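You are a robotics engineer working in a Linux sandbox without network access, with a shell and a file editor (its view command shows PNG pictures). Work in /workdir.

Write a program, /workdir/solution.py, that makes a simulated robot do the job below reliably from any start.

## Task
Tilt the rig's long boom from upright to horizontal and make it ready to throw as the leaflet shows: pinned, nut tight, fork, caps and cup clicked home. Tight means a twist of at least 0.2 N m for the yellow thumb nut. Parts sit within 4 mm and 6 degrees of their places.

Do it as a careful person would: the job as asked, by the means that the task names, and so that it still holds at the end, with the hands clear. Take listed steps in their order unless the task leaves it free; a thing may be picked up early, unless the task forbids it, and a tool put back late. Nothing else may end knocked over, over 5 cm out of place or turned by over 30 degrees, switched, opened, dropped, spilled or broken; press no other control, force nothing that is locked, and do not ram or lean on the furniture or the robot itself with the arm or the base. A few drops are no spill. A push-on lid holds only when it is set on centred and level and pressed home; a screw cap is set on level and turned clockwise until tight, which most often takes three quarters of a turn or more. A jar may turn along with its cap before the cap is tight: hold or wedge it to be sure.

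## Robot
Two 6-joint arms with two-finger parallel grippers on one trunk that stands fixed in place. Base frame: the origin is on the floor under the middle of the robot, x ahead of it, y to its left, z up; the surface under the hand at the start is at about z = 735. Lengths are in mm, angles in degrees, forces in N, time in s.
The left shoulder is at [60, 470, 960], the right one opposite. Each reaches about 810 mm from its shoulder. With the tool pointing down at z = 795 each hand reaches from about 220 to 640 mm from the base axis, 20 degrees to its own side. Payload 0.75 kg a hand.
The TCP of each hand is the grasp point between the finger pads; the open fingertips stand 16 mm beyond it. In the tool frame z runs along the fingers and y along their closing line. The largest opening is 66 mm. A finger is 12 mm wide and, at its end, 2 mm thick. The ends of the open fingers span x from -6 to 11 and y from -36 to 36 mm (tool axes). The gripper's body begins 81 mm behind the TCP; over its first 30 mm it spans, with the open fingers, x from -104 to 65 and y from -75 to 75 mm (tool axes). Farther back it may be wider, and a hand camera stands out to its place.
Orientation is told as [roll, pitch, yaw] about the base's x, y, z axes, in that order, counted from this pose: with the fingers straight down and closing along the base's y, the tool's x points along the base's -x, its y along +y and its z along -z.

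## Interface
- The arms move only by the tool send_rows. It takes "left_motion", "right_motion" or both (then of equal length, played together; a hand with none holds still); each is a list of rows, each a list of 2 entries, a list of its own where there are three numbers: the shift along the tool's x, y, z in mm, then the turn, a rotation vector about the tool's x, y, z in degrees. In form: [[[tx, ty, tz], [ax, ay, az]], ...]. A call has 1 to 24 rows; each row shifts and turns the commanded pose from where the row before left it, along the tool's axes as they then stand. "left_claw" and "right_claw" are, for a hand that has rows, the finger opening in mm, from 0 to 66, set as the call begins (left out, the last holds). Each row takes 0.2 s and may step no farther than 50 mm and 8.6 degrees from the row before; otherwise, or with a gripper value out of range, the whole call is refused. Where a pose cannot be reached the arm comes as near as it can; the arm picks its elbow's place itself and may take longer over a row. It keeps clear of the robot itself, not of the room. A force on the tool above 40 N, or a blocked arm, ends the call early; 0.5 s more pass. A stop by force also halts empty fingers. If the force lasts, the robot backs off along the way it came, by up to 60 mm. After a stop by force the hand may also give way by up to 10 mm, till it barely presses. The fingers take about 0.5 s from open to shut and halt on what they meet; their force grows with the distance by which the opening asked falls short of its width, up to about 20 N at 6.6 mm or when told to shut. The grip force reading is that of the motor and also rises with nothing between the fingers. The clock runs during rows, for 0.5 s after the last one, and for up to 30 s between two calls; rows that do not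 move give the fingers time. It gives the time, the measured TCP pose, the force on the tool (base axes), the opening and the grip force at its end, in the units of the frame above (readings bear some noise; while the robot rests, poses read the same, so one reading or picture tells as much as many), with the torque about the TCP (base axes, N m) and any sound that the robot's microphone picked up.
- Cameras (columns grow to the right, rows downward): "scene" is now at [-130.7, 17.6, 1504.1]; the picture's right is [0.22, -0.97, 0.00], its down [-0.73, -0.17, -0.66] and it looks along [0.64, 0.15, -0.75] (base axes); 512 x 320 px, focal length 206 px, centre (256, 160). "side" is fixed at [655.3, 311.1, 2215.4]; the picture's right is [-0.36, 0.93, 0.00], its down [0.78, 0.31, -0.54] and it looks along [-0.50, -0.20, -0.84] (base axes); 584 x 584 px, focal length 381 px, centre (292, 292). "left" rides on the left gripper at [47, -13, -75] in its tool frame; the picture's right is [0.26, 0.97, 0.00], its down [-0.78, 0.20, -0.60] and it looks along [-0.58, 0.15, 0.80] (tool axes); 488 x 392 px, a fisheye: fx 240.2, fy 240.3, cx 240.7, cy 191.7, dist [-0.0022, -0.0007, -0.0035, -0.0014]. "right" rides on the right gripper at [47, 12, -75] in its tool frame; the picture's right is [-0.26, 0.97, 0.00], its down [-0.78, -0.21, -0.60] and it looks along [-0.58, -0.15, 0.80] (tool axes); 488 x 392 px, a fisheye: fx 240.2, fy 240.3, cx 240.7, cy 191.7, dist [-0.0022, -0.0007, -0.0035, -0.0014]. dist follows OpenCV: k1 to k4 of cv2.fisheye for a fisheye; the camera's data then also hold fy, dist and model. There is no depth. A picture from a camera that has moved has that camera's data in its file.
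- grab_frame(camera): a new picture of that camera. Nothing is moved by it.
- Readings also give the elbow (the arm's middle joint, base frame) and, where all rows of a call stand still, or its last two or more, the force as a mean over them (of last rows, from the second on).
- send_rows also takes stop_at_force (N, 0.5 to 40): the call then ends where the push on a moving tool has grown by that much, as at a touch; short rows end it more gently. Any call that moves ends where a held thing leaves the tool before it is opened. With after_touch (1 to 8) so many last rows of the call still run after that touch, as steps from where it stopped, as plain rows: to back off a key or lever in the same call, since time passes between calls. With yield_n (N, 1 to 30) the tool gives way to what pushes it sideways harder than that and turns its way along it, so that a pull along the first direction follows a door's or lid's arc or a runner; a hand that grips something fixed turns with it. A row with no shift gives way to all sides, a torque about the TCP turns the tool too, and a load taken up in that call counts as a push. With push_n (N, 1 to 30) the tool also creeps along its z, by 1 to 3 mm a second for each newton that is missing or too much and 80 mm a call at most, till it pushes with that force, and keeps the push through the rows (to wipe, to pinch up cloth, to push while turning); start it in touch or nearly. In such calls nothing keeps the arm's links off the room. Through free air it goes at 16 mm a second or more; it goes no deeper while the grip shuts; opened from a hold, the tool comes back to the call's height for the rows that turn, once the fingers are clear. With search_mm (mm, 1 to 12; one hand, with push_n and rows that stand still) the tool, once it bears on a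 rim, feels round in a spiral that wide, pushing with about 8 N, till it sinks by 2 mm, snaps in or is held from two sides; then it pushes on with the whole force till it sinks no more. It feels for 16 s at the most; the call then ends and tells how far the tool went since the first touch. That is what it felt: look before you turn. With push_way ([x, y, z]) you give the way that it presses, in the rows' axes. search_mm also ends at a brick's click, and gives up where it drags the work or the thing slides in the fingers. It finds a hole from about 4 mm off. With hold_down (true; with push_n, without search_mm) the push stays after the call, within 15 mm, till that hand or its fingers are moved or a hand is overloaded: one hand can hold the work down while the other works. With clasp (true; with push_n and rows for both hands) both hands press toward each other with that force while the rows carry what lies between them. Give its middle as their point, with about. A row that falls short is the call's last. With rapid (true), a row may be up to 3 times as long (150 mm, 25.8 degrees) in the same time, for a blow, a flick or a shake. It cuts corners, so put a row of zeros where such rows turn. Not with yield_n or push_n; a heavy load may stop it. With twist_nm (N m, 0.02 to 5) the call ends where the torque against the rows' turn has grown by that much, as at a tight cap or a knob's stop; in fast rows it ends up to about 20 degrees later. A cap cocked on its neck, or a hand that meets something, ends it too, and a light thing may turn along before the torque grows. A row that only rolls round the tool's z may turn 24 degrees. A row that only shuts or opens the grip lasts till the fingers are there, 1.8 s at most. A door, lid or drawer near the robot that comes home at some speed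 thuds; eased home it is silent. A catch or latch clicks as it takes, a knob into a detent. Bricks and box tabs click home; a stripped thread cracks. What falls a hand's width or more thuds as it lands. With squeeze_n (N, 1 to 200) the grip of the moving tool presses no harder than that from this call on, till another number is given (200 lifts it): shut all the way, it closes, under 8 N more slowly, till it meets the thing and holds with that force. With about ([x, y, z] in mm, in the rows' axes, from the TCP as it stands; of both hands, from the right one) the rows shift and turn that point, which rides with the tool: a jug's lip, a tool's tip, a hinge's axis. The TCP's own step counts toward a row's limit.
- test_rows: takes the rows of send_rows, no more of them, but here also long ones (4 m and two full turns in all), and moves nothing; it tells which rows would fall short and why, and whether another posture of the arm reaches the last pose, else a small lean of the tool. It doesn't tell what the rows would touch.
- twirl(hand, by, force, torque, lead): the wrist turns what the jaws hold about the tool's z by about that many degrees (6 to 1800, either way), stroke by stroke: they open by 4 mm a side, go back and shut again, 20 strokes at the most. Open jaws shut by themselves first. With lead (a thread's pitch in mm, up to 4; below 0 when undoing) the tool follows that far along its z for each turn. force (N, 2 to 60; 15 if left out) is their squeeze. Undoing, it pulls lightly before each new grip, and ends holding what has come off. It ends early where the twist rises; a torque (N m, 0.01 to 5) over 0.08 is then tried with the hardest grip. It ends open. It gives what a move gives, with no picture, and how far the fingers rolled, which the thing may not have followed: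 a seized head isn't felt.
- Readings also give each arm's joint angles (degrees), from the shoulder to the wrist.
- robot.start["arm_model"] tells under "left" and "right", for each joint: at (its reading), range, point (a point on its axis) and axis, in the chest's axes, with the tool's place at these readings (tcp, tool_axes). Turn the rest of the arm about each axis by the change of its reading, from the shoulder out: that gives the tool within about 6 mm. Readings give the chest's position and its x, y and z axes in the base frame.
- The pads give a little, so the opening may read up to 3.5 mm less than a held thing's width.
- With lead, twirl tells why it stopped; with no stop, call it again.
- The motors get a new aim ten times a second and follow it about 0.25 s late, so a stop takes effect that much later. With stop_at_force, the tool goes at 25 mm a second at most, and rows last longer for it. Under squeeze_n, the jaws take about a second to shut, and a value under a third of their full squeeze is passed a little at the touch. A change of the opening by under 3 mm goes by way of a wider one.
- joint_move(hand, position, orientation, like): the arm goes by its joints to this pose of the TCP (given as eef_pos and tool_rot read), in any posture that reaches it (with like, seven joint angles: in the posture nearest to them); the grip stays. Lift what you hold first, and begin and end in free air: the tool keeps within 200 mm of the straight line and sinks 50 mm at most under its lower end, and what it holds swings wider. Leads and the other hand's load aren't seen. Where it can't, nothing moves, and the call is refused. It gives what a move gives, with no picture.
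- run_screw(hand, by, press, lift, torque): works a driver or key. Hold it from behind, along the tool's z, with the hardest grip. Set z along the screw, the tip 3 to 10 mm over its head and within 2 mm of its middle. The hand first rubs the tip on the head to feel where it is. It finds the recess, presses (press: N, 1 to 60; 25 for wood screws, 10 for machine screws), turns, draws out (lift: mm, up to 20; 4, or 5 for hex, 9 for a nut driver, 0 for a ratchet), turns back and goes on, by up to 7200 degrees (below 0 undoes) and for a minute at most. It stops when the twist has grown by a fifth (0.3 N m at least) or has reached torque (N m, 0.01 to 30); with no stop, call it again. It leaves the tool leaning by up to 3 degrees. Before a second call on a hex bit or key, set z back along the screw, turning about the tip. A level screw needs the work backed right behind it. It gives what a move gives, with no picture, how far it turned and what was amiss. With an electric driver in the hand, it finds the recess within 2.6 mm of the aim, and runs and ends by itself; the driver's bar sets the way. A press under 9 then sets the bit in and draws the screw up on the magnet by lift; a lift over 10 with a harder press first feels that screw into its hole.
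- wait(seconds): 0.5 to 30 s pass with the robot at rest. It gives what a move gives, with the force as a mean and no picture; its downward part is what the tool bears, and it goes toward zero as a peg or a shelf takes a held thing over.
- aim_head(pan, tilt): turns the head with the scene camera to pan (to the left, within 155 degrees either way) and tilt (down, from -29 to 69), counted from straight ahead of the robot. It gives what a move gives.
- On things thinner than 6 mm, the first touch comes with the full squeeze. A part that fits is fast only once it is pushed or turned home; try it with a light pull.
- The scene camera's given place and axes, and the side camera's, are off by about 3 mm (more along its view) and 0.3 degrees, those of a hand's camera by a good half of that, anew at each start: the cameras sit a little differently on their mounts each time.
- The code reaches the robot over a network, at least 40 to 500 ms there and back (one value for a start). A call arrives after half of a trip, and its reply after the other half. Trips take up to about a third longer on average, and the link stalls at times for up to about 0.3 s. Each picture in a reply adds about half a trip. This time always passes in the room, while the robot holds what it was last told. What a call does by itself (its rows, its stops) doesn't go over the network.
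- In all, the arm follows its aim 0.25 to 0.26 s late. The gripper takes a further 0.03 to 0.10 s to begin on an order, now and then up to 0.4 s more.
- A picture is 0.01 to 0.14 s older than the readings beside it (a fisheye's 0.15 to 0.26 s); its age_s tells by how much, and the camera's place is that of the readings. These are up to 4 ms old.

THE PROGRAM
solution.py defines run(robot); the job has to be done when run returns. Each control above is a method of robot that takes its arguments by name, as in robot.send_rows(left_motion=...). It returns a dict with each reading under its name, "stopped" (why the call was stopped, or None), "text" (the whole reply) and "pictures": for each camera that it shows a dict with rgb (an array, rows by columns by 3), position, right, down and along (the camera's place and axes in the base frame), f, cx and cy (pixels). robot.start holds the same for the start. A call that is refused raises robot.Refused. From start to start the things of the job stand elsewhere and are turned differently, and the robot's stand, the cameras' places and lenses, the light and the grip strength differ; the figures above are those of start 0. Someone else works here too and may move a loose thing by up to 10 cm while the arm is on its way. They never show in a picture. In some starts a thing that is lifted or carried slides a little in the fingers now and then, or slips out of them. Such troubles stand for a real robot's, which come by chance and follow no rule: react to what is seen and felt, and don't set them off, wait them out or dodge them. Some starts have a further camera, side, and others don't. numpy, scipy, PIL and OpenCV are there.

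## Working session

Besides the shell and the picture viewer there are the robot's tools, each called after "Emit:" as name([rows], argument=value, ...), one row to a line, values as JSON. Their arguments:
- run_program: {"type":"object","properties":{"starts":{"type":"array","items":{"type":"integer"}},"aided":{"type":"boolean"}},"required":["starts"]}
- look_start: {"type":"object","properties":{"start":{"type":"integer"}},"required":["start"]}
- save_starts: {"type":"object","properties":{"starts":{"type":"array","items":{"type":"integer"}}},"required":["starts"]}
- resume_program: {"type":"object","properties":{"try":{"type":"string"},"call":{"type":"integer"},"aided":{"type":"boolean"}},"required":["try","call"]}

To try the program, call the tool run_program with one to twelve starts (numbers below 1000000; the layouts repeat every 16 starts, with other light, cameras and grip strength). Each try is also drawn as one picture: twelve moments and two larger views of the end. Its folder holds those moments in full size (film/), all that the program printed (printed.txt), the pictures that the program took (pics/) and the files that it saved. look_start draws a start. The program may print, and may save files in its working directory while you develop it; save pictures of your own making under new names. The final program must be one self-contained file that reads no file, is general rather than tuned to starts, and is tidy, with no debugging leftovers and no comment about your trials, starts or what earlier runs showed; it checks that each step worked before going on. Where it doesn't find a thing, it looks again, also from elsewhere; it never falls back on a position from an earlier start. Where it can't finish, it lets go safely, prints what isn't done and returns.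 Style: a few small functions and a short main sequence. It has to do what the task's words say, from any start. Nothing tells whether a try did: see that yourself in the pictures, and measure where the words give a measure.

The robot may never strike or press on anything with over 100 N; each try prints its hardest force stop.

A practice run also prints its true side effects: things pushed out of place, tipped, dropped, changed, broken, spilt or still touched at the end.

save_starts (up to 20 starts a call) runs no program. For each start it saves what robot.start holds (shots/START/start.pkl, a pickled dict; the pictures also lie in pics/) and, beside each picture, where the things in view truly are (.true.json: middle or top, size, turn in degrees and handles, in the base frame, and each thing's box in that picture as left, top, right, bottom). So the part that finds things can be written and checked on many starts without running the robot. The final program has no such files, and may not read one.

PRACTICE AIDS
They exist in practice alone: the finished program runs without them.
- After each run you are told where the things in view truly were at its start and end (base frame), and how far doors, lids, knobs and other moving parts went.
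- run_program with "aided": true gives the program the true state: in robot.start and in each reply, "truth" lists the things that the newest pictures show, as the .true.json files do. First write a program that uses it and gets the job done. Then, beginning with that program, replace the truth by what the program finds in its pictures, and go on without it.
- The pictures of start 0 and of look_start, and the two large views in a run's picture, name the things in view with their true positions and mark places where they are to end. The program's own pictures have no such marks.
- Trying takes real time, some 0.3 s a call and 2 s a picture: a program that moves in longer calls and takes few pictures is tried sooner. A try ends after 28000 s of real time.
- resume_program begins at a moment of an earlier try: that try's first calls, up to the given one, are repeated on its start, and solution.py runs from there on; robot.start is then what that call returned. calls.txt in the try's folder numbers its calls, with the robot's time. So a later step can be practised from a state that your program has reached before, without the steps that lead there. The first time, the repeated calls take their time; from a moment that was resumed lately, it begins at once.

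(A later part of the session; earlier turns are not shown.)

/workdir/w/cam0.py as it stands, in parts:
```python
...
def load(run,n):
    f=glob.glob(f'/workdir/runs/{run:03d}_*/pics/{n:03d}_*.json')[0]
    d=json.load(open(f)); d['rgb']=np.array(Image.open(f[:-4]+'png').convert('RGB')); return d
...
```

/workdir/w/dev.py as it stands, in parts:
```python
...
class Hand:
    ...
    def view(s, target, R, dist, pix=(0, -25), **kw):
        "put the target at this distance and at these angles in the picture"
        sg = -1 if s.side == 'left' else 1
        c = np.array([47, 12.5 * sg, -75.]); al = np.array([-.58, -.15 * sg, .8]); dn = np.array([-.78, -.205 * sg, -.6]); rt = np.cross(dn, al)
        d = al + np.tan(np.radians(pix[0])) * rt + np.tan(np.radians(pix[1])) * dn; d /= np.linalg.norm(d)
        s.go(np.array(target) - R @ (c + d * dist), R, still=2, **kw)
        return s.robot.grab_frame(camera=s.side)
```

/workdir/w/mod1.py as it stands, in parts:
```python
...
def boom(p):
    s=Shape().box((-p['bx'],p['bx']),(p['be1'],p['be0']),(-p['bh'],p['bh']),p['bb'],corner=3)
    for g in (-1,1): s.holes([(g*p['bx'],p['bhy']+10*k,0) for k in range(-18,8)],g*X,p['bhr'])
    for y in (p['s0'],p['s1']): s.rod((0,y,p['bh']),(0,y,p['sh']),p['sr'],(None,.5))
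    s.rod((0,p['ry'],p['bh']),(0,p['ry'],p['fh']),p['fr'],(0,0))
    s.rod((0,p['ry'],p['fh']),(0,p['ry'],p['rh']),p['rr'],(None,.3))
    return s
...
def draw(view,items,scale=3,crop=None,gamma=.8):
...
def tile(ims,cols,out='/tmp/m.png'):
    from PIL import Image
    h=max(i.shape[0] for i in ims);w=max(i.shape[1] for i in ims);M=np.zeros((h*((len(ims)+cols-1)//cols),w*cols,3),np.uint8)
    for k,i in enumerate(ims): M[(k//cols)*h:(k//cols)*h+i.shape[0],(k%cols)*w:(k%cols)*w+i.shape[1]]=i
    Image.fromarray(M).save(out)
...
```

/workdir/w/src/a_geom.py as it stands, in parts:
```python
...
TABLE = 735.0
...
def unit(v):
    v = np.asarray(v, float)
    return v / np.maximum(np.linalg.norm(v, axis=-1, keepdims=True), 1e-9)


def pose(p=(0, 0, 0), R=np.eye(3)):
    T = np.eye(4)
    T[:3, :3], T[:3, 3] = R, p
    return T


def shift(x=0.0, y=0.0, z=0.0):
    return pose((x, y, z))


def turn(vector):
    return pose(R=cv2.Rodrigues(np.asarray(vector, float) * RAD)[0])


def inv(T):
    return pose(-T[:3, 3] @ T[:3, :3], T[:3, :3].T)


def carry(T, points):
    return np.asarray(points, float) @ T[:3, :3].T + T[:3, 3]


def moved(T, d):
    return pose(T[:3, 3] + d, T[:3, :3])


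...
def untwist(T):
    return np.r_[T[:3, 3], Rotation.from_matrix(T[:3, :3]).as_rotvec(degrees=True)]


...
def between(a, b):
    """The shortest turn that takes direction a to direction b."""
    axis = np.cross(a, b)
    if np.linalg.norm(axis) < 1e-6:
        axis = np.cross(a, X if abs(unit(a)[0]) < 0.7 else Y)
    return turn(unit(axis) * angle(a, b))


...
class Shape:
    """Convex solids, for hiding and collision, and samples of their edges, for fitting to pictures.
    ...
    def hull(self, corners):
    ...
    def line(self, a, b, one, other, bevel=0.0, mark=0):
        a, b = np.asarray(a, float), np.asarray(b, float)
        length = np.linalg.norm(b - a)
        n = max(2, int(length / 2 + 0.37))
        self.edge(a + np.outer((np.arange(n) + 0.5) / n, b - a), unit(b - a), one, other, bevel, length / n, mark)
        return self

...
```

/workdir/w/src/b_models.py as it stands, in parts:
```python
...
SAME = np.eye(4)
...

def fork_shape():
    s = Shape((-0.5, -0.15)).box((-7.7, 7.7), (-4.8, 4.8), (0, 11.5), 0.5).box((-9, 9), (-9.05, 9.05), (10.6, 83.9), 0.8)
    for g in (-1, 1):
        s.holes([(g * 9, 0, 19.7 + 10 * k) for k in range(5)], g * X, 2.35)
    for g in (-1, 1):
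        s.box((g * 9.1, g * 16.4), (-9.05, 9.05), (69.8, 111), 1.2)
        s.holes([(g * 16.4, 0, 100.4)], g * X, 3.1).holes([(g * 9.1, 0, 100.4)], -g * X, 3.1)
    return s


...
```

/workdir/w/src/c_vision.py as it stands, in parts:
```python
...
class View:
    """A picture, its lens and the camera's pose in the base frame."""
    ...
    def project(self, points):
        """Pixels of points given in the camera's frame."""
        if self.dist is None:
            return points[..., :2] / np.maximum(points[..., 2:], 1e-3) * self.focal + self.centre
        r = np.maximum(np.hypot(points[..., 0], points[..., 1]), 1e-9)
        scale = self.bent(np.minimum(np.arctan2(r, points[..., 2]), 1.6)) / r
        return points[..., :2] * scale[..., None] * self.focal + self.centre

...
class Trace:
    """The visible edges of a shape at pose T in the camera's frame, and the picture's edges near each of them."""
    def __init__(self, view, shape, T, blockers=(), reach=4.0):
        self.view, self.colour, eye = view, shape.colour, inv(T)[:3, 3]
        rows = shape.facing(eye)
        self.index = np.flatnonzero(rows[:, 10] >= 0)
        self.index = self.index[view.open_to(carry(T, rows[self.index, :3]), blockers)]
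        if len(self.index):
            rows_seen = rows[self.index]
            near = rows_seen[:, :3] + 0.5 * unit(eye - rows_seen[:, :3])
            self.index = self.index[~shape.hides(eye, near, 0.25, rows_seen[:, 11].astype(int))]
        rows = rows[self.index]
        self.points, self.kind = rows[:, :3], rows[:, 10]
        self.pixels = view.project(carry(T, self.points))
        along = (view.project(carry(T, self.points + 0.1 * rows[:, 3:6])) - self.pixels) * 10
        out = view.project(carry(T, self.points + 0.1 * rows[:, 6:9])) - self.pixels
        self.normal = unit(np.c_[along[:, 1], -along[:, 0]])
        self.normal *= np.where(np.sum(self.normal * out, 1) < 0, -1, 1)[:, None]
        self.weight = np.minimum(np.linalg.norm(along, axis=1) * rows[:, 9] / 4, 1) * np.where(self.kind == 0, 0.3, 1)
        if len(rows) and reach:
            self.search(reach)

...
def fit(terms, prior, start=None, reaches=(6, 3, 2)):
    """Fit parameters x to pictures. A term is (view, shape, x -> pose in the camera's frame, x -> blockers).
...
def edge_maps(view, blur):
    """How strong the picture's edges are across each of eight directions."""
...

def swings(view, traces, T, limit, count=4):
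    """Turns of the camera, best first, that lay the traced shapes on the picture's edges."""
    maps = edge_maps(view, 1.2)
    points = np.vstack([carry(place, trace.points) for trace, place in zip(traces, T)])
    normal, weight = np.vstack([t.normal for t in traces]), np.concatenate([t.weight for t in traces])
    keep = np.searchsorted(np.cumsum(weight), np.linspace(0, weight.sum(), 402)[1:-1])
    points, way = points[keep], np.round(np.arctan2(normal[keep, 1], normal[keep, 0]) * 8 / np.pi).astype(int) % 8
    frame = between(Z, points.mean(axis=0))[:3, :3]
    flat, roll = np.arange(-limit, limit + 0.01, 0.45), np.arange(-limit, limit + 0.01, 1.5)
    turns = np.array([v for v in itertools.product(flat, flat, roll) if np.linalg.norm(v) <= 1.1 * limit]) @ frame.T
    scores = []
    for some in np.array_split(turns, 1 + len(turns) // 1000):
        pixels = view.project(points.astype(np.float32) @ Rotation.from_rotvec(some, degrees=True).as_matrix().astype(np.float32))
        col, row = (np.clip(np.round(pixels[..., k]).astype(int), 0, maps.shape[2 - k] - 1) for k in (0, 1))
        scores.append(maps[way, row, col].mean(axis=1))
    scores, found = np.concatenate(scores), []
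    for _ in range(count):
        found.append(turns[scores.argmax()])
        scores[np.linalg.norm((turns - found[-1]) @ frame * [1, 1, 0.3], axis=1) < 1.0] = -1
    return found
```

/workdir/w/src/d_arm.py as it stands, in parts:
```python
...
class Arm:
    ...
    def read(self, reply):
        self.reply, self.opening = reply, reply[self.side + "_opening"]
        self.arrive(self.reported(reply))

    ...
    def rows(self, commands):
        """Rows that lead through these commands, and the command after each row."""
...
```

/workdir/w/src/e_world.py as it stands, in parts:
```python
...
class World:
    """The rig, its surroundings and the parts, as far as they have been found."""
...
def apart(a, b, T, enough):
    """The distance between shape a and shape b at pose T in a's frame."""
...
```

Emit:
run_program(starts=[0,1,2,3,4,5,6,7])

```text
start 0: the program ran to its end; ended at 9 s after 4 calls; force stops 0; side effects: none; picture: runs/007_start0/film.png
truly, at the start (base frame, mm): trigger pin middle [543.0, -321.0, 744.0], turned -45.0 degrees; boom extension middle [346.0, -175.0, 744.0], turned 34.0 degrees; throwing ball middle [413.0, -18.0, 761.0], turned -84.0 degrees; counterweight disc middle [484.0, -135.0, 741.0], turned 76.0 degrees; counterweight disc middle [477.0, 223.0, 741.0], turned 48.0 degrees; counterweight disc middle [336.0, 130.0, 741.0], turned -116.0 degrees; fork post middle [541.0, -173.0, 790.0], turned 99.0 degrees; locking cap middle [406.0, 251.0, 742.0], turned -78.0 degrees; locking cap middle [383.0, 203.0, 742.0], turned -135.0 degrees; ball cup middle [317.0, -13.0, 747.0], turned -176.0 degrees; yellow thumb nut middle [434.0, 134.0, 742.0], turned 129.0 degrees; rig boom middle [509.0, 49.0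, 875.0], turned to 55.0 degrees (shut -8.0, open 58.0); boom leaflet middle [747.0, 61.0, 868.0], turned -94.0 degrees
truly, at the end (base frame, mm): trigger pin middle [543.0, -321.0, 744.0], turned -45.0 degrees; boom extension middle [346.0, -175.0, 744.0], turned 34.0 degrees; throwing ball middle [413.0, -18.0, 761.0], turned -84.0 degrees; counterweight disc middle [484.0, -135.0, 741.0], turned 76.0 degrees; counterweight disc middle [477.0, 223.0, 741.0], turned 48.0 degrees; counterweight disc middle [336.0, 130.0, 741.0], turned -116.0 degrees; fork post middle [541.0, -173.0, 790.0], turned 99.0 degrees; locking cap middle [406.0, 251.0, 742.0], turned -78.0 degrees; locking cap middle [383.0, 203.0, 742.0], turned -135.0 degrees; ball cup middle [317.0, -13.0, 747.0], turned -176.0 degrees; yellow thumb nut middle [434.0, 134.0, 742.0], turned 129.0 degrees; headlamp middle [382.0, 579.0, 750.0], turned -80.0 degrees; red lead middle [353.0, -580.0, 738.0]; drive motor middle [451.0, 511.0, 752.0], turned -84.0 degrees; receiver block middle [378.0, 645.0, 746.0], turned -86.0 degrees; red plug middle [455.0, -528.0, 742.0], turned -90.0 degrees
truly, parts that move: rig boom turns from -8 (shut) to 58 (open) degrees: 55 at the start, 55 to 55 on the way, 55 at the end
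105.83254362630196 [-52.   17.5  79.   -0.   84.3 -52. ]
[  8.1 -27.3 125.8   0.   81.5   8.1] [ 0.8 -0.  -0.4 -1.  -0.1  1. ] 3.6
107.12978344809605 [52.8 20.7 73.9 -0.1 86.  52.8]
[ -8.1 -27.3 125.8   0.   81.5  -8.1] [-1.5 -0.1 -0.2  1.4 -0.  -1.7] 7.1

start 1: the program ran to its end; ended at 9 s after 4 calls; force stops 0; side effects: none; picture: runs/007_start1/film.png
truly, at the start (base frame, mm): trigger pin middle [451.0, -122.0, 744.0], turned 5.0 degrees; boom extension middle [326.0, -171.0, 744.0], turned -80.0 degrees; throwing ball middle [316.0, -439.0, 761.0], turned 59.0 degrees; counterweight disc middle [413.0, 73.0, 741.0], turned -61.0 degrees; counterweight disc middle [329.0, 50.0, 741.0], turned 159.0 degrees; counterweight disc middle [494.0, 285.0, 741.0], turned -101.0 degrees; fork post middle [478.0, -208.0, 790.0], turned 18.0 degrees; locking cap middle [425.0, 9.0, 742.0], turned 90.0 degrees; locking cap middle [400.0, -99.0, 742.0], turned -155.0 degrees; ball cup middle [422.0, 164.0, 747.0], turned 83.0 degrees; yellow thumb nut middle [313.0, 277.0, 742.0], turned 28.0 degrees; rig boom middle [509.0, 49.0, 875.0], turned to 55.0 degrees (shut -8.0, open 58.0); red plug middle [455.0, -528.0, 742.0], turned -90.0 degrees
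truly, at the end (base frame, mm): trigger pin middle [451.0, -122.0, 744.0], turned 5.0 degrees; boom extension middle [326.0, -171.0, 744.0], turned -80.0 degrees; throwing ball middle [316.0, -439.0, 761.0], turned 59.0 degrees; counterweight disc middle [413.0, 73.0, 741.0], turned -61.0 degrees; counterweight disc middle [329.0, 50.0, 741.0], turned 159.0 degrees; counterweight disc middle [494.0, 285.0, 741.0], turned -101.0 degrees; fork post middle [478.0, -208.0, 790.0], turned 18.0 degrees; locking cap middle [425.0, 9.0, 742.0], turned 90.0 degrees; locking cap middle [400.0, -99.0, 742.0], turned -155.0 degrees; ball cup middle [422.0, 164.0, 747.0], turned 83.0 degrees; yellow thumb nut middle [313.0, 277.0, 742.0], turned 28.0 degrees; headlamp middle [382.0, 579.0, 750.0], turned -80.0 degrees; red lead middle [353.0, -580.0, 738.0]; drive motor middle [451.0, 511.0, 752.0], turned -84.0 degrees; receiver block middle [378.0, 645.0, 746.0], turned -86.0 degrees; red plug middle [455.0, -528.0, 742.0], turned -90.0 degrees
truly, parts that move: rig boom turns from -8 (shut) to 58 (open) degrees: 55 at the start, 55 to 55 on the way, 55 at the end
110.4104321814425 [-61.4  23.7  55.3   0.  101.6 -61.4]
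[  8.1 -27.3 125.8   0.   81.5   8.1] [ 1.1 -0.1  0.2 -1.3 -0.4  1.2] 4.4
108.62540098182849 [34.   2.2 86.9 -0.1 91.4 33.8]
[ -8.1 -27.3 125.8   0.   81.5  -8.1] [-0.  -0.3 -0.   0.9  0.  -0.4] 7.3

start 2: the program ran to its end; ended at 9 s after 4 calls; force stops 0; side effects: none; picture: runs/007_start2/film.png
truly, at the start (base frame, mm): trigger pin middle [395.0, -105.0, 744.0], turned 163.0 degrees; boom extension middle [410.0, -382.0, 744.0], turned -52.0 degrees; throwing ball middle [353.0, -181.0, 761.0], turned 94.0 degrees; counterweight disc middle [459.0, 294.0, 741.0], turned -3.0 degrees; counterweight disc middle [603.0, 317.0, 741.0], turned -108.0 degrees; counterweight disc middle [465.0, 173.0, 741.0], turned -71.0 degrees; fork post middle [518.0, -79.0, 790.0], turned -67.0 degrees; locking cap middle [570.0, -252.0, 742.0], turned 46.0 degrees; ball cup middle [485.0, 59.0, 747.0], turned -137.0 degrees; yellow thumb nut middle [356.0, 102.0, 742.0], turned 49.0 degrees; rig boom middle [559.0, 99.0, 875.0], turned to 55.0 degrees (shut -8.0, open 58.0)
truly, at the end (base frame, mm): trigger pin middle [395.0, -105.0, 744.0], turned 163.0 degrees; boom extension middle [410.0, -382.0, 744.0], turned -52.0 degrees; throwing ball middle [353.0, -181.0, 761.0], turned 94.0 degrees; counterweight disc middle [459.0, 294.0, 741.0], turned -3.0 degrees; counterweight disc middle [603.0, 317.0, 741.0], turned -108.0 degrees; counterweight disc middle [465.0, 173.0, 741.0], turned -71.0 degrees; fork post middle [518.0, -79.0, 790.0], turned -67.0 degrees; ball cup middle [485.0, 59.0, 747.0], turned -137.0 degrees; yellow thumb nut middle [356.0, 102.0, 742.0], turned 49.0 degrees; red lead middle [403.0, -530.0, 738.0];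 headlamp middle [432.0, 629.0, 750.0], turned -80.0 degrees; drive motor middle [501.0, 561.0, 752.0], turned -84.0 degrees; red plug middle [505.0, -478.0, 742.0], turned -90.0 degrees; receiver block middle [428.0, 695.0, 746.0], turned -86.0 degrees; red plug middle [505.0, -582.0, 742.0], turned -90.0 degrees; blue plug middle [507.0, -648.0, 742.0], turned -90.0 degrees
truly, parts that move: rig boom turns from -8 (shut) to 58 (open) degrees: 55 at the start, 55 to 55 on the way, 55 at the end
109.49017613211994 [-53.1  22.8  66.4  -0.   91.6 -53.1]
[  8.1 -27.3 125.8   0.   81.5   8.1] [ 0.7  0.1 -0.3 -1.  -0.1  0.9] 4.0
109.26842613987849 [51.2 12.9 78.8  0.  89.1 51.2]
[ -8.1 -27.3 125.8   0.   81.5  -8.1] [-1.  -0.   0.2  0.9 -0.6 -1.5] 7.3

start 3: the program ran to its end; ended at 9 s after 4 calls; force stops 0; side effects: none; picture: runs/007_start3/film.png
truly, at the start (base frame, mm): trigger pin middle [308.0, -15.0, 744.0], turned -88.0 degrees; boom extension middle [290.0, -155.0, 744.0], turned -101.0 degrees; throwing ball middle [324.0, 151.0, 761.0], turned -171.0 degrees; counterweight disc middle [369.0, 51.0, 741.0], turned 36.0 degrees; counterweight disc middle [298.0, 334.0, 741.0], turned -163.0 degrees; counterweight disc middle [433.0, 366.0, 741.0], turned -53.0 degrees; fork post middle [363.0, -31.0, 790.0], turned 3.0 degrees; locking cap middle [402.0, 291.0, 742.0], turned 43.0 degrees; locking cap middle [440.0, 26.0, 742.0], turned -25.0 degrees; ball cup middle [388.0, -324.0, 747.0], turned 167.0 degrees; yellow thumb nut middle [526.0, 233.0, 742.0], turned 151.0 degrees; rig boom middle [459.0, 199.0, 875.0], turned to 55.0 degrees (shut -8.0, open 58.0); green cargo ball middle [513.0, 628.0, 769.0], turned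 90.0 degrees; rack post middle [583.0, 641.0, 833.0], turned -90.0 degrees; boom leaflet middle [681.0, 204.0, 868.0], turned -86.0 degrees; drive motor middle [401.0, 661.0, 752.0], turned -84.0 degrees
truly, at the end (base frame, mm): trigger pin middle [308.0, -15.0, 744.0], turned -88.0 degrees; boom extension middle [290.0, -155.0, 744.0], turned -101.0 degrees; throwing ball middle [324.0, 151.0, 761.0], turned -171.0 degrees; counterweight disc middle [369.0, 51.0, 741.0], turned 36.0 degrees; counterweight disc middle [298.0, 334.0, 741.0], turned -163.0 degrees; counterweight disc middle [433.0, 366.0, 741.0], turned -53.0 degrees; fork post middle [363.0, -31.0, 790.0], turned 3.0 degrees; locking cap middle [402.0, 291.0, 742.0], turned 43.0 degrees; locking cap middle [440.0, 26.0, 742.0], turned -25.0 degrees; ball cup middle [388.0, -324.0, 747.0], turned 167.0 degrees; yellow thumb nut middle [526.0, 233.0, 742.0], turned 151.0 degrees; red lead middle [303.0, -430.0, 738.0]; red plug middle [405.0, -482.0, 742.0], turned -90.0 degrees; blue plug middle [407.0, -548.0, 742.0], turned -90.0 degrees; red plug middle [405.0, -378.0, 742.0], turned -90.0 degrees; drive motor middle [401.0, 661.0, 752.0], turned -84.0 degrees
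truly, parts that move: rig boom turns from -8 (shut) to 58 (open) degrees: 55 at the start, 55 to 55 on the way, 55 at the end
109.36867400191034 [-15.    0.1  90.3   0.1  90.1 -15. ]
[  8.1 -27.3 125.8   0.   81.5   8.1] [ 0.3 -1.  -0.4 -0.6  0.7  0.6] 2.3
104.4623546074382 [ 57.9  50.8  21.6  -0.1 108.1  57.9]
[ -8.1 -27.3 125.8   0.   81.5  -8.1] [-1.8 -0.2  0.2  1.7 -0.2 -2.3] 7.4

start 4: the program ran to its end; ended at 9 s after 4 calls; force stops 0; side effects: none; picture: runs/007_start4/film.png
truly, at the start (base frame, mm): trigger pin middle [409.0, -181.0, 744.0], turned -161.0 degrees; boom extension middle [298.0, -64.0, 744.0], turned 69.0 degrees; throwing ball middle [463.0, -412.0, 761.0], turned 90.0 degrees; counterweight disc middle [253.0, 82.0, 741.0], turned 77.0 degrees; counterweight disc middle [404.0, 321.0, 741.0], turned 114.0 degrees; counterweight disc middle [282.0, 302.0, 741.0], turned 59.0 degrees; fork post middle [535.0, -122.0, 790.0], turned -121.0 degrees; locking cap middle [266.0, 173.0, 742.0], turned -64.0 degrees; locking cap middle [402.0, -25.0, 742.0], turned -158.0 degrees; ball cup middle [339.0, 96.0, 747.0], turned 114.0 degrees; yellow thumb nut middle [366.0, 164.0, 742.0], turned -179.0 degrees; rig boom middle [459.0, 99.0, 875.0], turned to 55.0 degrees (shut -8.0, open 58.0); red plug middle [405.0, -478.0, 742.0], turned -90.0 degrees
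truly, at the end (base frame, mm): trigger pin middle [409.0, -181.0, 744.0], turned -161.0 degrees; boom extension middle [298.0, -64.0, 744.0], turned 69.0 degrees; throwing ball middle [463.0, -412.0, 761.0], turned 90.0 degrees; counterweight disc middle [253.0, 82.0, 741.0], turned 77.0 degrees; counterweight disc middle [404.0, 321.0, 741.0], turned 114.0 degrees; counterweight disc middle [282.0, 302.0, 741.0], turned 59.0 degrees; fork post middle [535.0, -122.0, 790.0], turned -121.0 degrees; locking cap middle [266.0, 173.0, 742.0], turned -64.0 degrees; locking cap middle [402.0, -25.0, 742.0], turned -158.0 degrees; ball cup middle [339.0, 96.0, 747.0], turned 114.0 degrees; yellow thumb nut middle [366.0, 164.0, 742.0], turned -179.0 degrees; red lead middle [303.0, -530.0, 738.0]; drive motor middle [401.0, 562.0, 752.0], turned -84.0 degrees; headlamp middle [332.0, 629.0, 750.0], turned -80.0 degrees; red plug middle [405.0, -478.0, 742.0], turned -90.0 degrees; red plug middle [405.0, -582.0, 742.0], turned -90.0 degrees
truly, parts that move: rig boom turns from -8 (shut) to 58 (open) degrees: 55 at the start, 55 to 55 on the way, 55 at the end
106.05710755972625 [-51.5  15.1  78.4  -0.   87.3 -51.5]
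[  8.1 -27.3 125.8   0.   81.5   8.1] [ 0.9 -0.2  0.6 -1.  -0.3  1.2] 3.6
106.50452575741905 [50.6  9.6 82.3  0.  88.9 50.5]
[ -8.1 -27.3 125.8   0.   81.5  -8.1] [-0.7 -0.4  0.3  0.9 -0.4 -1.2] 6.9

start 5: the program ran to its end; ended at 9 s after 4 calls; force stops 0; side effects: none; picture: runs/007_start5/film.png
truly, at the start (base frame, mm): trigger pin middle [485.0, 131.0, 744.0], turned -164.0 degrees; boom extension middle [357.0, -134.0, 744.0], turned -85.0 degrees; throwing ball middle [514.0, -102.0, 761.0], turned -137.0 degrees; counterweight disc middle [435.0, 328.0, 741.0], turned 118.0 degrees; counterweight disc middle [379.0, 199.0, 741.0], turned 14.0 degrees; counterweight disc middle [449.0, 418.0, 741.0], turned 117.0 degrees; fork post middle [458.0, -173.0, 798.0], turned -172.0 degrees; locking cap middle [486.0, 190.0, 742.0], turned 31.0 degrees; locking cap middle [490.0, 27.0, 742.0], turned 24.0 degrees; ball cup middle [436.0, 17.0, 747.0], turned 102.0 degrees; yellow thumb nut middle [533.0, 272.0, 742.0], turned -40.0 degrees; rig boom middle [559.0, 149.0, 875.0], turned to 55.0 degrees (shut -8.0, open 58.0)
truly, at the end (base frame, mm): trigger pin middle [485.0, 131.0, 744.0], turned -164.0 degrees; boom extension middle [357.0, -134.0, 744.0], turned -85.0 degrees; throwing ball middle [514.0, -102.0, 761.0], turned -137.0 degrees; counterweight disc middle [435.0, 328.0, 741.0], turned 118.0 degrees; counterweight disc middle [379.0, 199.0, 741.0], turned 14.0 degrees; counterweight disc middle [449.0, 418.0, 741.0], turned 117.0 degrees; fork post middle [458.0, -173.0, 798.0], turned -172.0 degrees; locking cap middle [486.0, 190.0, 742.0], turned 31.0 degrees; locking cap middle [490.0, 27.0, 742.0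], turned 24.0 degrees; ball cup middle [436.0, 17.0, 747.0], turned 102.0 degrees; yellow thumb nut middle [533.0, 272.0, 742.0], turned -40.0 degrees; red lead middle [403.0, -480.0, 738.0]; headlamp middle [432.0, 679.0, 750.0], turned -80.0 degrees; red plug middle [505.0, -532.0, 742.0], turned -90.0 degrees; drive motor middle [501.0, 611.0, 752.0], turned -84.0 degrees; red plug middle [505.0, -428.0, 742.0], turned -90.0 degrees
truly, parts that move: rig boom turns from -8 (shut) to 58 (open) degrees: 55 at the start, 55 to 55 on the way, 55 at the end
109.57713505698965 [-50.    7.4  70.5   0.  102.8 -49.9]
[  8.1 -27.3 125.8   0.   81.5   8.1] [ 0.5  0.  -0.4 -0.9  0.3  0.8] 3.6
108.41655728760288 [60.7 18.5 62.6 -0.1 99.6 60.7]
[ -8.1 -27.3 125.8   0.   81.5  -8.1] [-0.1  0.1 -0.4  1.3 -0.3 -0.3] 7.8

start 6: the program ran to its end; ended at 9 s after 4 calls; force stops 0; side effects: none; picture: runs/007_start6/film.png
truly, at the start (base frame, mm): trigger pin middle [458.0, -155.0, 744.0], turned 173.0 degrees; boom extension middle [316.0, -178.0, 744.0], turned -69.0 degrees; throwing ball middle [542.0, -76.0, 769.0], turned 110.0 degrees; counterweight disc middle [326.0, -23.0, 741.0], turned -3.0 degrees; counterweight disc middle [420.0, 152.0, 741.0], turned -25.0 degrees; counterweight disc middle [358.0, 311.0, 741.0], turned 112.0 degrees; fork post middle [412.0, 6.0, 790.0], turned 45.0 degrees; locking cap middle [323.0, -290.0, 742.0], turned 66.0 degrees; locking cap middle [593.0, 296.0, 742.0], turned -178.0 degrees; ball cup middle [306.0, 62.0, 747.0], turned 153.0 degrees; yellow thumb nut middle [400.0, 225.0, 742.0], turned -59.0 degrees; rig boom middle [509.0, 49.0, 875.0], turned to 55.0 degrees (shut -8.0, open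 58.0); boom leaflet middle [725.0, 29.0, 868.0], turned -80.0 degrees
truly, at the end (base frame, mm): trigger pin middle [458.0, -155.0, 744.0], turned 173.0 degrees; boom extension middle [316.0, -178.0, 744.0], turned -69.0 degrees; throwing ball middle [542.0, -76.0, 769.0], turned 110.0 degrees; counterweight disc middle [326.0, -23.0, 741.0], turned -3.0 degrees; counterweight disc middle [420.0, 152.0, 741.0], turned -25.0 degrees; counterweight disc middle [358.0, 311.0, 741.0], turned 112.0 degrees; fork post middle [412.0, 6.0, 790.0], turned 45.0 degrees; locking cap middle [323.0, -290.0, 742.0], turned 66.0 degrees; locking cap middle [593.0, 296.0, 742.0], turned -178.0 degrees; ball cup middle [306.0, 62.0, 747.0], turned 153.0 degrees; yellow thumb nut middle [400.0, 225.0, 742.0], turned -59.0 degrees; headlamp middle [382.0, 579.0, 750.0], turned -80.0 degrees; red lead middle [353.0, -580.0, 738.0]; drive motor middle [451.0, 511.0, 752.0], turned -84.0 degrees; receiver block middle [378.0, 645.0, 746.0], turned -86.0 degrees; red plug middle [455.0, -528.0, 742.0], turned -90.0 degrees
truly, parts that move: rig boom turns from -8 (shut) to 58 (open) degrees: 55 at the start, 55 to 55 on the way, 55 at the end
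102.22631388054499 [-50.2   7.5  83.1  -0.1  90.1 -50.1]
[  8.1 -27.3 125.8   0.   81.5   8.1] [-0.  -0.1 -0.1 -0.9 -0.1  0.1] 3.2
101.08387437171446 [54.6 29.4 60.2 -0.1 91.2 54.5]
[ -8.1 -27.3 125.8   0.   81.5  -8.1] [-1.2  0.4  0.   1.1 -0.4 -1.8] 7.4

start 7: the program ran to its end; ended at 10 s after 4 calls; force stops 0; side effects: none; picture: runs/007_start7/film.png
truly, at the start (base frame, mm): trigger pin middle [448.0, -56.0, 744.0], turned -130.0 degrees; boom extension middle [316.0, -229.0, 744.0], turned -115.0 degrees; throwing ball middle [561.0, -186.0, 761.0], turned -49.0 degrees; counterweight disc middle [303.0, 254.0, 741.0], turned -173.0 degrees; counterweight disc middle [341.0, -36.0, 741.0], turned -153.0 degrees; counterweight disc middle [367.0, 361.0, 741.0], turned 59.0 degrees; fork post middle [542.0, -118.0, 790.0], turned 61.0 degrees; locking cap middle [439.0, 231.0, 742.0], turned 62.0 degrees; locking cap middle [278.0, 63.0, 742.0], turned 97.0 degrees; ball cup middle [556.0, -354.0, 747.0], turned 173.0 degrees; yellow thumb nut middle [417.0, 172.0, 742.0], turned 167.0 degrees; rig boom middle [509.0, 99.0, 875.0], turned to 55.0 degrees (shut -8.0, open 58.0)
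truly, at the end (base frame, mm): trigger pin middle [448.0, -56.0, 744.0], turned -130.0 degrees; boom extension middle [316.0, -229.0, 744.0], turned -115.0 degrees; throwing ball middle [561.0, -186.0, 761.0], turned -49.0 degrees; counterweight disc middle [303.0, 254.0, 741.0], turned -173.0 degrees; counterweight disc middle [341.0, -36.0, 741.0], turned -153.0 degrees; counterweight disc middle [367.0, 361.0, 741.0], turned 59.0 degrees; fork post middle [542.0, -118.0, 790.0], turned 61.0 degrees; locking cap middle [439.0, 231.0, 742.0], turned 62.0 degrees; locking cap middle [278.0, 63.0, 742.0], turned 97.0 degrees; ball cup middle [556.0, -354.0, 747.0], turned 173.0 degrees; yellow thumb nut middle [417.0, 172.0, 742.0], turned 167.0 degrees; red lead middle [353.0, -530.0, 738.0]; headlamp middle [382.0, 629.0, 750.0], turned -80.0 degrees; drive motor middle [451.0, 561.0, 752.0], turned -84.0 degrees; red plug middle [455.0, -478.0, 742.0], turned -90.0 degrees; red plug middle [455.0, -582.0, 742.0], turned -90.0 degrees
truly, parts that move: rig boom turns from -8 (shut) to 58 (open) degrees: 55 at the start, 55 to 55 on the way, 55 at the end
109.95013220170603 [-51.1  13.2  85.2   0.   82.3 -51. ]
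[  8.1 -27.3 125.8   0.   81.5   8.1] [ 1.  -0.1 -0.2 -1.   0.1  1.1] 3.6
103.53283686542363 [51.7 15.5 74.7  0.  90.5 51.6]
[ -8.1 -27.3 125.8   0.   81.5  -8.1] [-0.7 -0.  -0.1  0.9 -0.3 -0.8] 7.6
```

```bash
cd /workdir; cat > w/sv.py <<'E'
import sys; sys.path[:0]=['/workdir/w','/workdir/w/src']
from e_world import *
from mod1 import tile, draw
import pickle,glob,time,json
np.set_printoptions(precision=1, suppress=True, linewidth=170)
def log(run,s): return pickle.load(open(f'/workdir/runs/{run:03d}_start{s}/log.pkl','rb'))
def scene(run,s): return View([r for n,k,r in log(run,s) if 'scene' in r.get('pictures',{})][-1]['pictures']['scene'])
PIV=[(509,75),(509,75),(559,125),(459,225),(459,125),(559,175),(509,75),(509,125),(459,125),(509,175),(559,175),(509,225),(509,75),(459,75),(509,175),(509,175)]
def truth(s):
    out={}
    for f in sorted(glob.glob(f'/workdir/shots/{s%16}/pics/*.true.json')):
        for t in json.load(open(f))['things']:
            if 'centre' in t: out[t['name'],tuple(t['centre'])]=t
    return list(out.values())
E
cd w; python - <<'E'
from sv import *
ims=[]
for s in (0,1,3,5,6,7):
    v=scene(7,s); ims.append(cv2.resize(v.rgb.astype(np.uint8)[20:230,80:450],None,fx=2,fy=2,interpolation=cv2.INTER_CUBIC))
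tile(ims,2)
E
```

```text
(no output)
```

View /tmp/m.png

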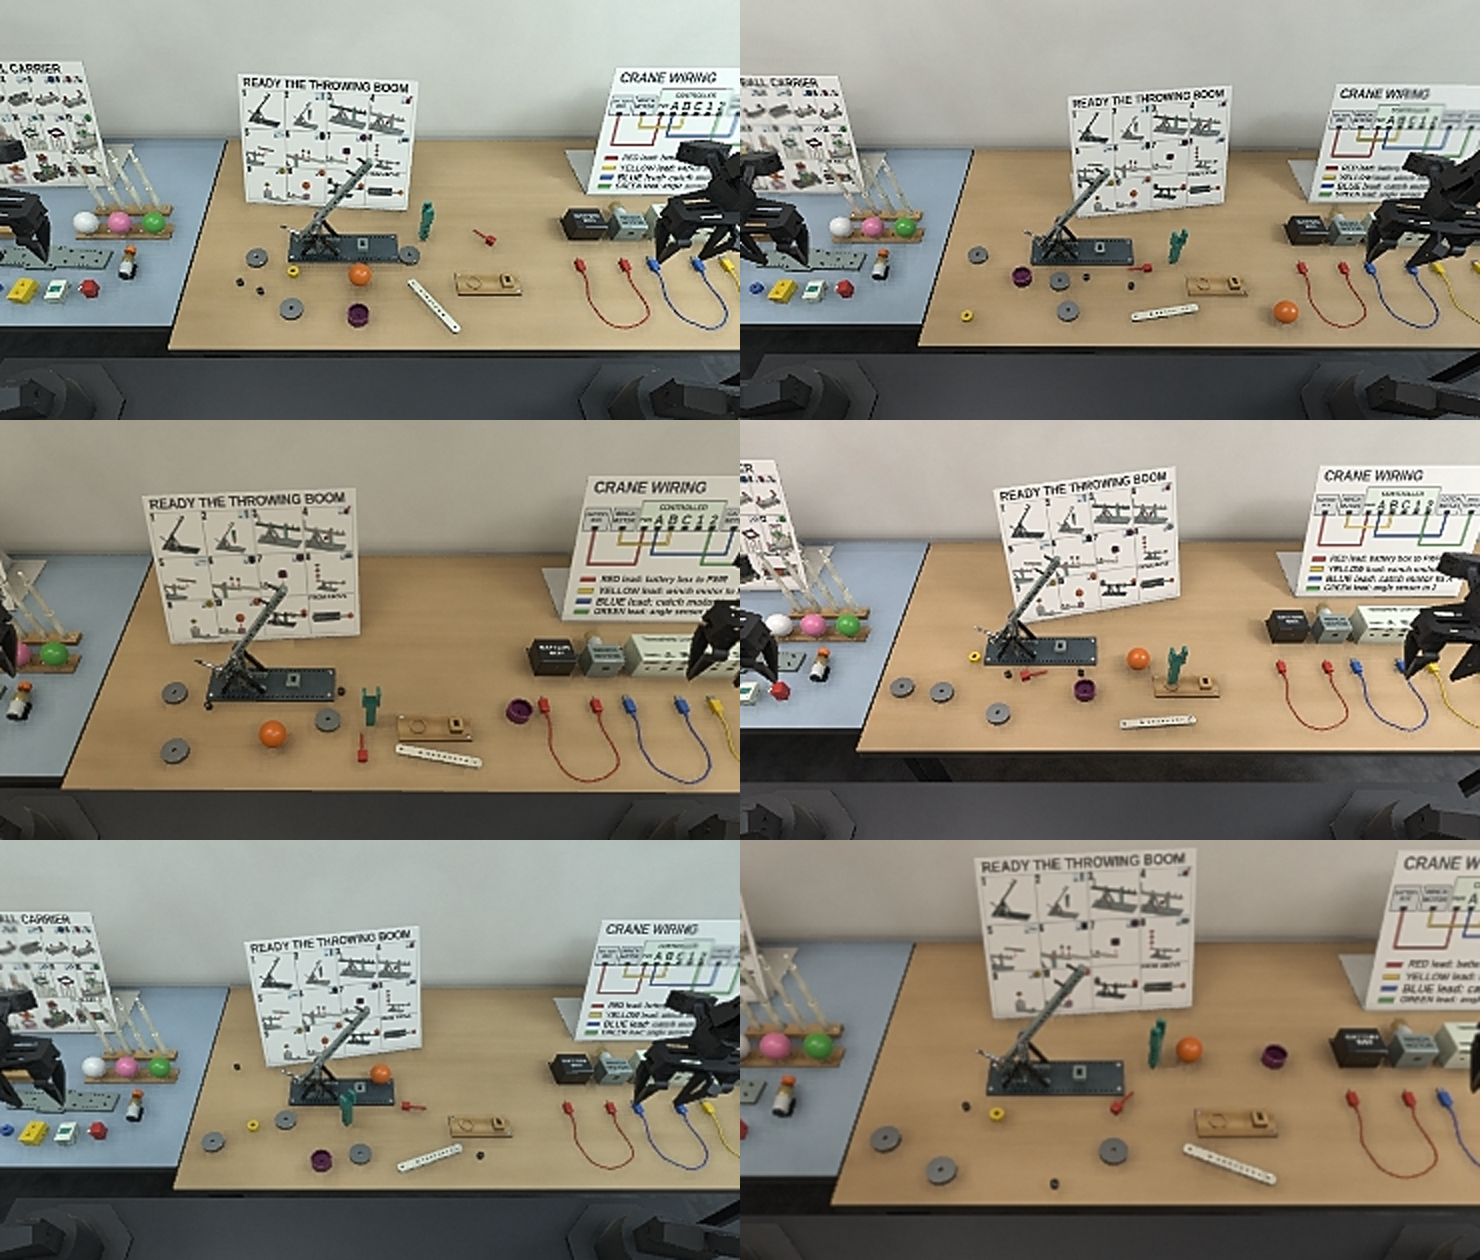

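```bash
cd /workdir/w; python - <<'E'
import re
p='src/c_vision.py'; s=open(p).read()
s=s.replace("""        self.weight = np.minimum(np.linalg.norm(along, axis=1) * rows[:, 9] / 4, 1) * np.where(self.kind == 0, 0.3, 1)
""","""        sharp = np.clip(2.4 * view.focal[0] / np.linalg.norm(self.points - eye, axis=1) - 0.7, 0.01, 1)
        self.weight = np.minimum(np.linalg.norm(along, axis=1) * rows[:, 9] / 4, 1) * np.choose(self.kind.astype(int), [0.3, 1, sharp])
""")
i=s.index("def swings(")
s=s[:i]+'''def few(traces, places, count):
    """Some evenly spread edge samples, in the camera's frame, and which of the eight directions each faces."""
    points = np.vstack([carry(T, trace.points) for trace, T in zip(traces, places)])
    normal, weight = np.vstack([t.normal for t in traces]), np.concatenate([t.weight for t in traces])
    keep = np.searchsorted(np.cumsum(weight), np.linspace(0, weight.sum(), count + 2)[1:-1])
    return points[keep].astype(np.float32), np.round(np.arctan2(normal[keep, 1], normal[keep, 0]) * 8 / np.pi).astype(int) % 8


def agreement(view, maps, points, way):
    """How well each set of points lies on the picture's edges."""
    pixels = view.project(points)
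    col, row = (np.clip(np.round(pixels[..., k]), 0, maps.shape[2 - k] - 1).astype(int) for k in (0, 1))
    return maps[way, row, col].mean(axis=1)


def peaks(scores, places, count):
    """The best few of the scores whose places lie more than 1 apart."""
    scores, found = np.array(scores), []
    for _ in range(count):
        found.append(scores.argmax())
        scores[np.linalg.norm(places - places[found[-1]], axis=1) < 1] = -np.inf
    return found


def swings(view, traces, places, limit, count=4):
    """Turns of the camera, best first, that lay the traced shapes on the picture's edges."""
    maps, (points, way) = edge_maps(view, 1.2), few(traces, places, 400)
    flat, roll = np.arange(-limit, limit + 0.01, 0.45), np.arange(-limit, limit + 0.01, 1.5)
    grid = np.array([v for v in itertools.product(flat, flat, roll) if np.linalg.norm(v) <= 1.1 * limit])
    turns = grid @ between(Z, points.mean(axis=0))[:3, :3].T
    scores = [agreement(view, maps, points @ Rotation.from_rotvec(some, degrees=True).as_matrix().astype(np.float32), way)
              for some in np.array_split(turns, 1 + len(turns) // 1000)]
    return turns[peaks(np.concatenate(scores), grid * [1, 1, 0.3], count)]


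def on_table(T, x):
    """A pose after a slide and a turn on the table."""
    return moved(pose(T[:3, 3], turn(Z * x[2])[:3, :3] @ T[:3, :3]), (x[0], x[1], 0))


def sweep(view, shapes, spots, yaws, blockers=()):
    """The pose on the table at which these shapes, each at its own offset, best lie on the picture's edges."""
    maps, back, middle, scores = edge_maps(view, 1.3), inv(view.pose), spots.mean(axis=0), []
    offsets = ((spots - middle) @ view.pose[:3, :3]).astype(np.float32)
    for yaw in yaws:
        places = [back @ pose(middle) @ turn(Z * yaw) @ T for _, T in shapes]
        points, way = few([Trace(view, shape, T, reach=0) for (shape, _), T in zip(shapes, places)], places, 90)
        scores.append(agreement(view, maps, points + offsets[:, None], way))
    grid, fits = np.array([(*spot[:2], yaw) for yaw in yaws for spot in spots]), []
    for k in peaks(np.concatenate(scores), grid / [25, 25, 12], 10):
        start = on_table(shift(z=TABLE), grid[k])
        terms = [(view, shape, lambda x, T=T: back @ on_table(start, x) @ T, lambda x: blockers) for shape, T in shapes]
        x, _, share, _ = fit(terms, (30, 30, 10), reaches=(4, 3, 2))
        fits.append((share, on_table(start, x)))
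    return max(fits, key=lambda found: found[0])
'''
open(p,'w').write(s)
p='src/b_models.py'; s=open(p).read()
s=s.replace('''def fork_shape():''','''def leaflet_shape():
    s = Shape((0.0, -0.03)).hull([(x, y, z) for x, z in ((0, 0), (85, 267), (193, 0)) for y in (-210, 210)])
    foot, top, front = np.array([0, 210, 2]), np.array([85, 210, 265]), unit((-3, 0, 1))
    for g in (-1, 1):
        s.line(foot * [1, g, 1], top * [1, g, 1], front, unit(g * Y - 3 * front))
    return s.line(foot * [1, -1, 1], foot, front, unit(-Z - 3 * front)).line(top * [1, -1, 1], top, front, unit(Z - 3 * front))


def fork_shape():''')
open(p,'w').write(s)
E
cat > /tmp/a.py <<'E'
from sv import *
W=World(); LF=leaflet_shape()
ims=[]
for s in range(8):
    v=scene(7,s); t=time.time()
    spots=np.array([(x,y,TABLE) for x in np.arange(300,700,10) for y in np.arange(-300,500,10)])
    sh,T=sweep(v,[(W.rig.shape,SAME),(W.boom.shape,shift(z=100)@turn(X*-55))],spots,np.arange(-180,180,6))
    t1=time.time()
    sp=carry(T,[(x,y,0) for x in np.arange(40,320,10) for y in np.arange(-300,200,10)])
    s2,T2=sweep(v,[(LF,SAME)],sp,np.arange(-30,31,3))
    sp=carry(T,[(x,y,0) for x in np.arange(-250,100,7) for y in np.arange(-560,-240,7)])
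    s3,T3=sweep(v,[(W.holder.shape,SAME)],sp,np.arange(-180,180,8))
    print(s,PIV[s],'%.2f'%sh,untwist(T)[[0,1,5]],'%.2f'%s2,untwist(T2)[[0,1,5]],'%.2f'%s3,untwist(inv(T)@T3)[[0,1,5]],'%.1f %.1f'%(t1-t,time.time()-t1),[ (x['centre'],x['yaw']) for x in truth(s) if 'boom leaf' in x['name']])
    B=inv(v.pose)
    ims.append(draw(v,[(W.rig.shape,B@T,[]),(LF,B@T2,[]),(W.holder.shape,B@T3,[])],3,12))
tile(ims[:6],3)
E
PYTHONPATH=. python /tmp/a.py
```

```text
Traceback (most recent call last):
  File "/tmp/a.py", line 1, in <module>
    from sv import *
  File "/workdir/w/sv.py", line 2, in <module>
    from e_world import *
  File "/workdir/w/src/e_world.py", line 1, in <module>
    from d_arm import *
  File "/workdir/w/src/d_arm.py", line 1, in <module>
    from c_vision import *
  File "/workdir/w/src/c_vision.py", line 1, in <module>
    from b_models import *
  File "/workdir/w/src/b_models.py", line 1, in <module>
    from a_geom import *
  File "/workdir/w/src/a_geom.py", line 8, in <module>
    import cv2
ModuleNotFoundError: No module named 'cv2'
```

View /tmp/m.png

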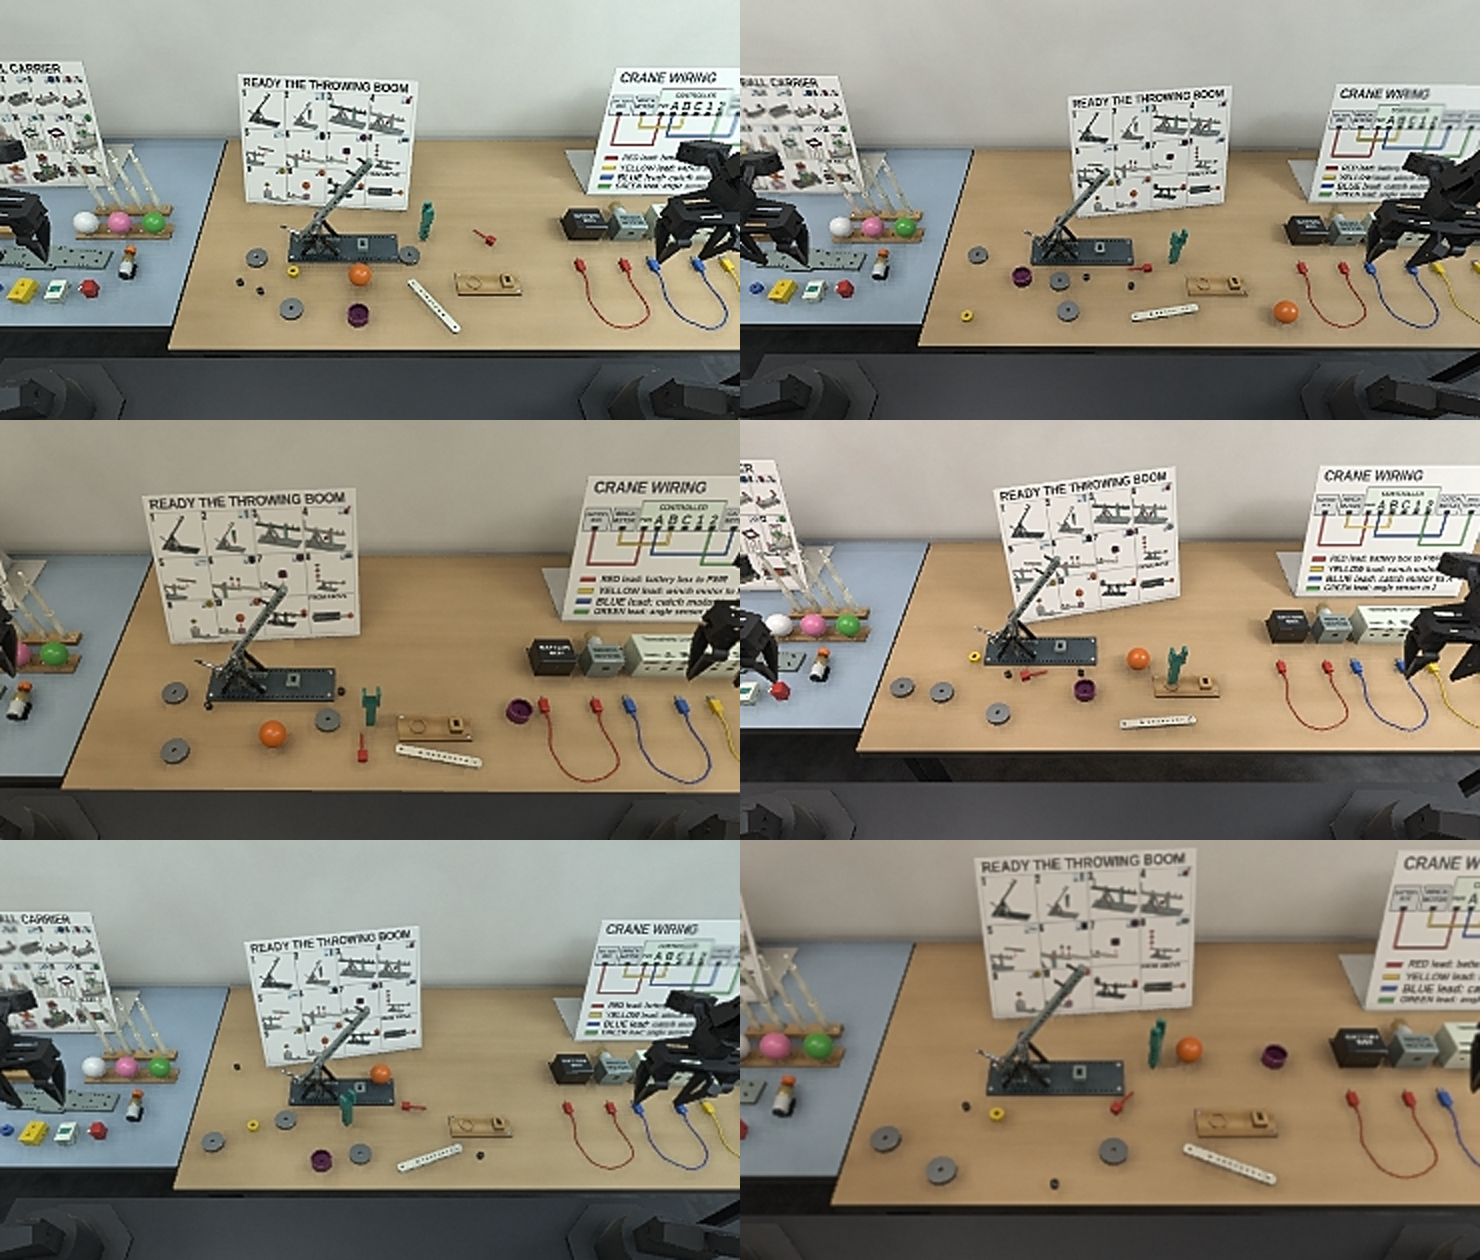

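```bash
cd /workdir/w; echo $PYTHONPATH; python - < /tmp/a.py
```

```text
0 (509, 75) 0.80 [513.   75.5  -0.5] 0.69 [708.   62.9  -3.6] 0.63 [-105.2 -381.9   -0.2] 6.3 3.1 [([747.0, 61.0, 868.0], -94.0)]
1 (509, 75) 0.81 [506.6  79.3   0.3] 0.68 [ 709.8 -161.2    7.7] 0.60 [-111.  -377.    -0.8] 4.6 2.4 []
2 (559, 125) 0.78 [557.9 126.1  -0.1] 0.64 [774.4 125.1 -13.6] 0.60 [-105.8 -379.8   -1.2] 3.3 3.4 []
3 (459, 225) 0.80 [458.  219.5  -0.4] 0.69 [635.1 193.7   4.2] 0.55 [-108.5 -379.5    3.9] 5.8 3.6 [([681.0, 204.0, 868.0], -86.0)]
4 (459, 125) 0.77 [449.5 121.1  -0.4] 0.66 [648.3 -71.8  13.8] 0.53 [-105.5 -380.4 -178.9] 5.4 3.7 []
5 (559, 175) 0.80 [556.6 171.9  -0.1] 0.68 [701.5 -23.5  14.1] 0.62 [-103.2 -377.5   -0.4] 6.2 3.8 []
6 (509, 75) 0.78 [502.4  79.3  -0. ] 0.70 [671.2  24.4  10.6] 0.62 [-105.5 -380.  -179.4] 6.3 4.2 [([725.0, 29.0, 868.0], -80.0)]
7 (509, 125) 0.77 [514.6 123.1   0.1] 0.59 [699.3  -4.4   5. ] 0.59 [-108.6 -382.5   -0.4] 5.5 3.5 []
```

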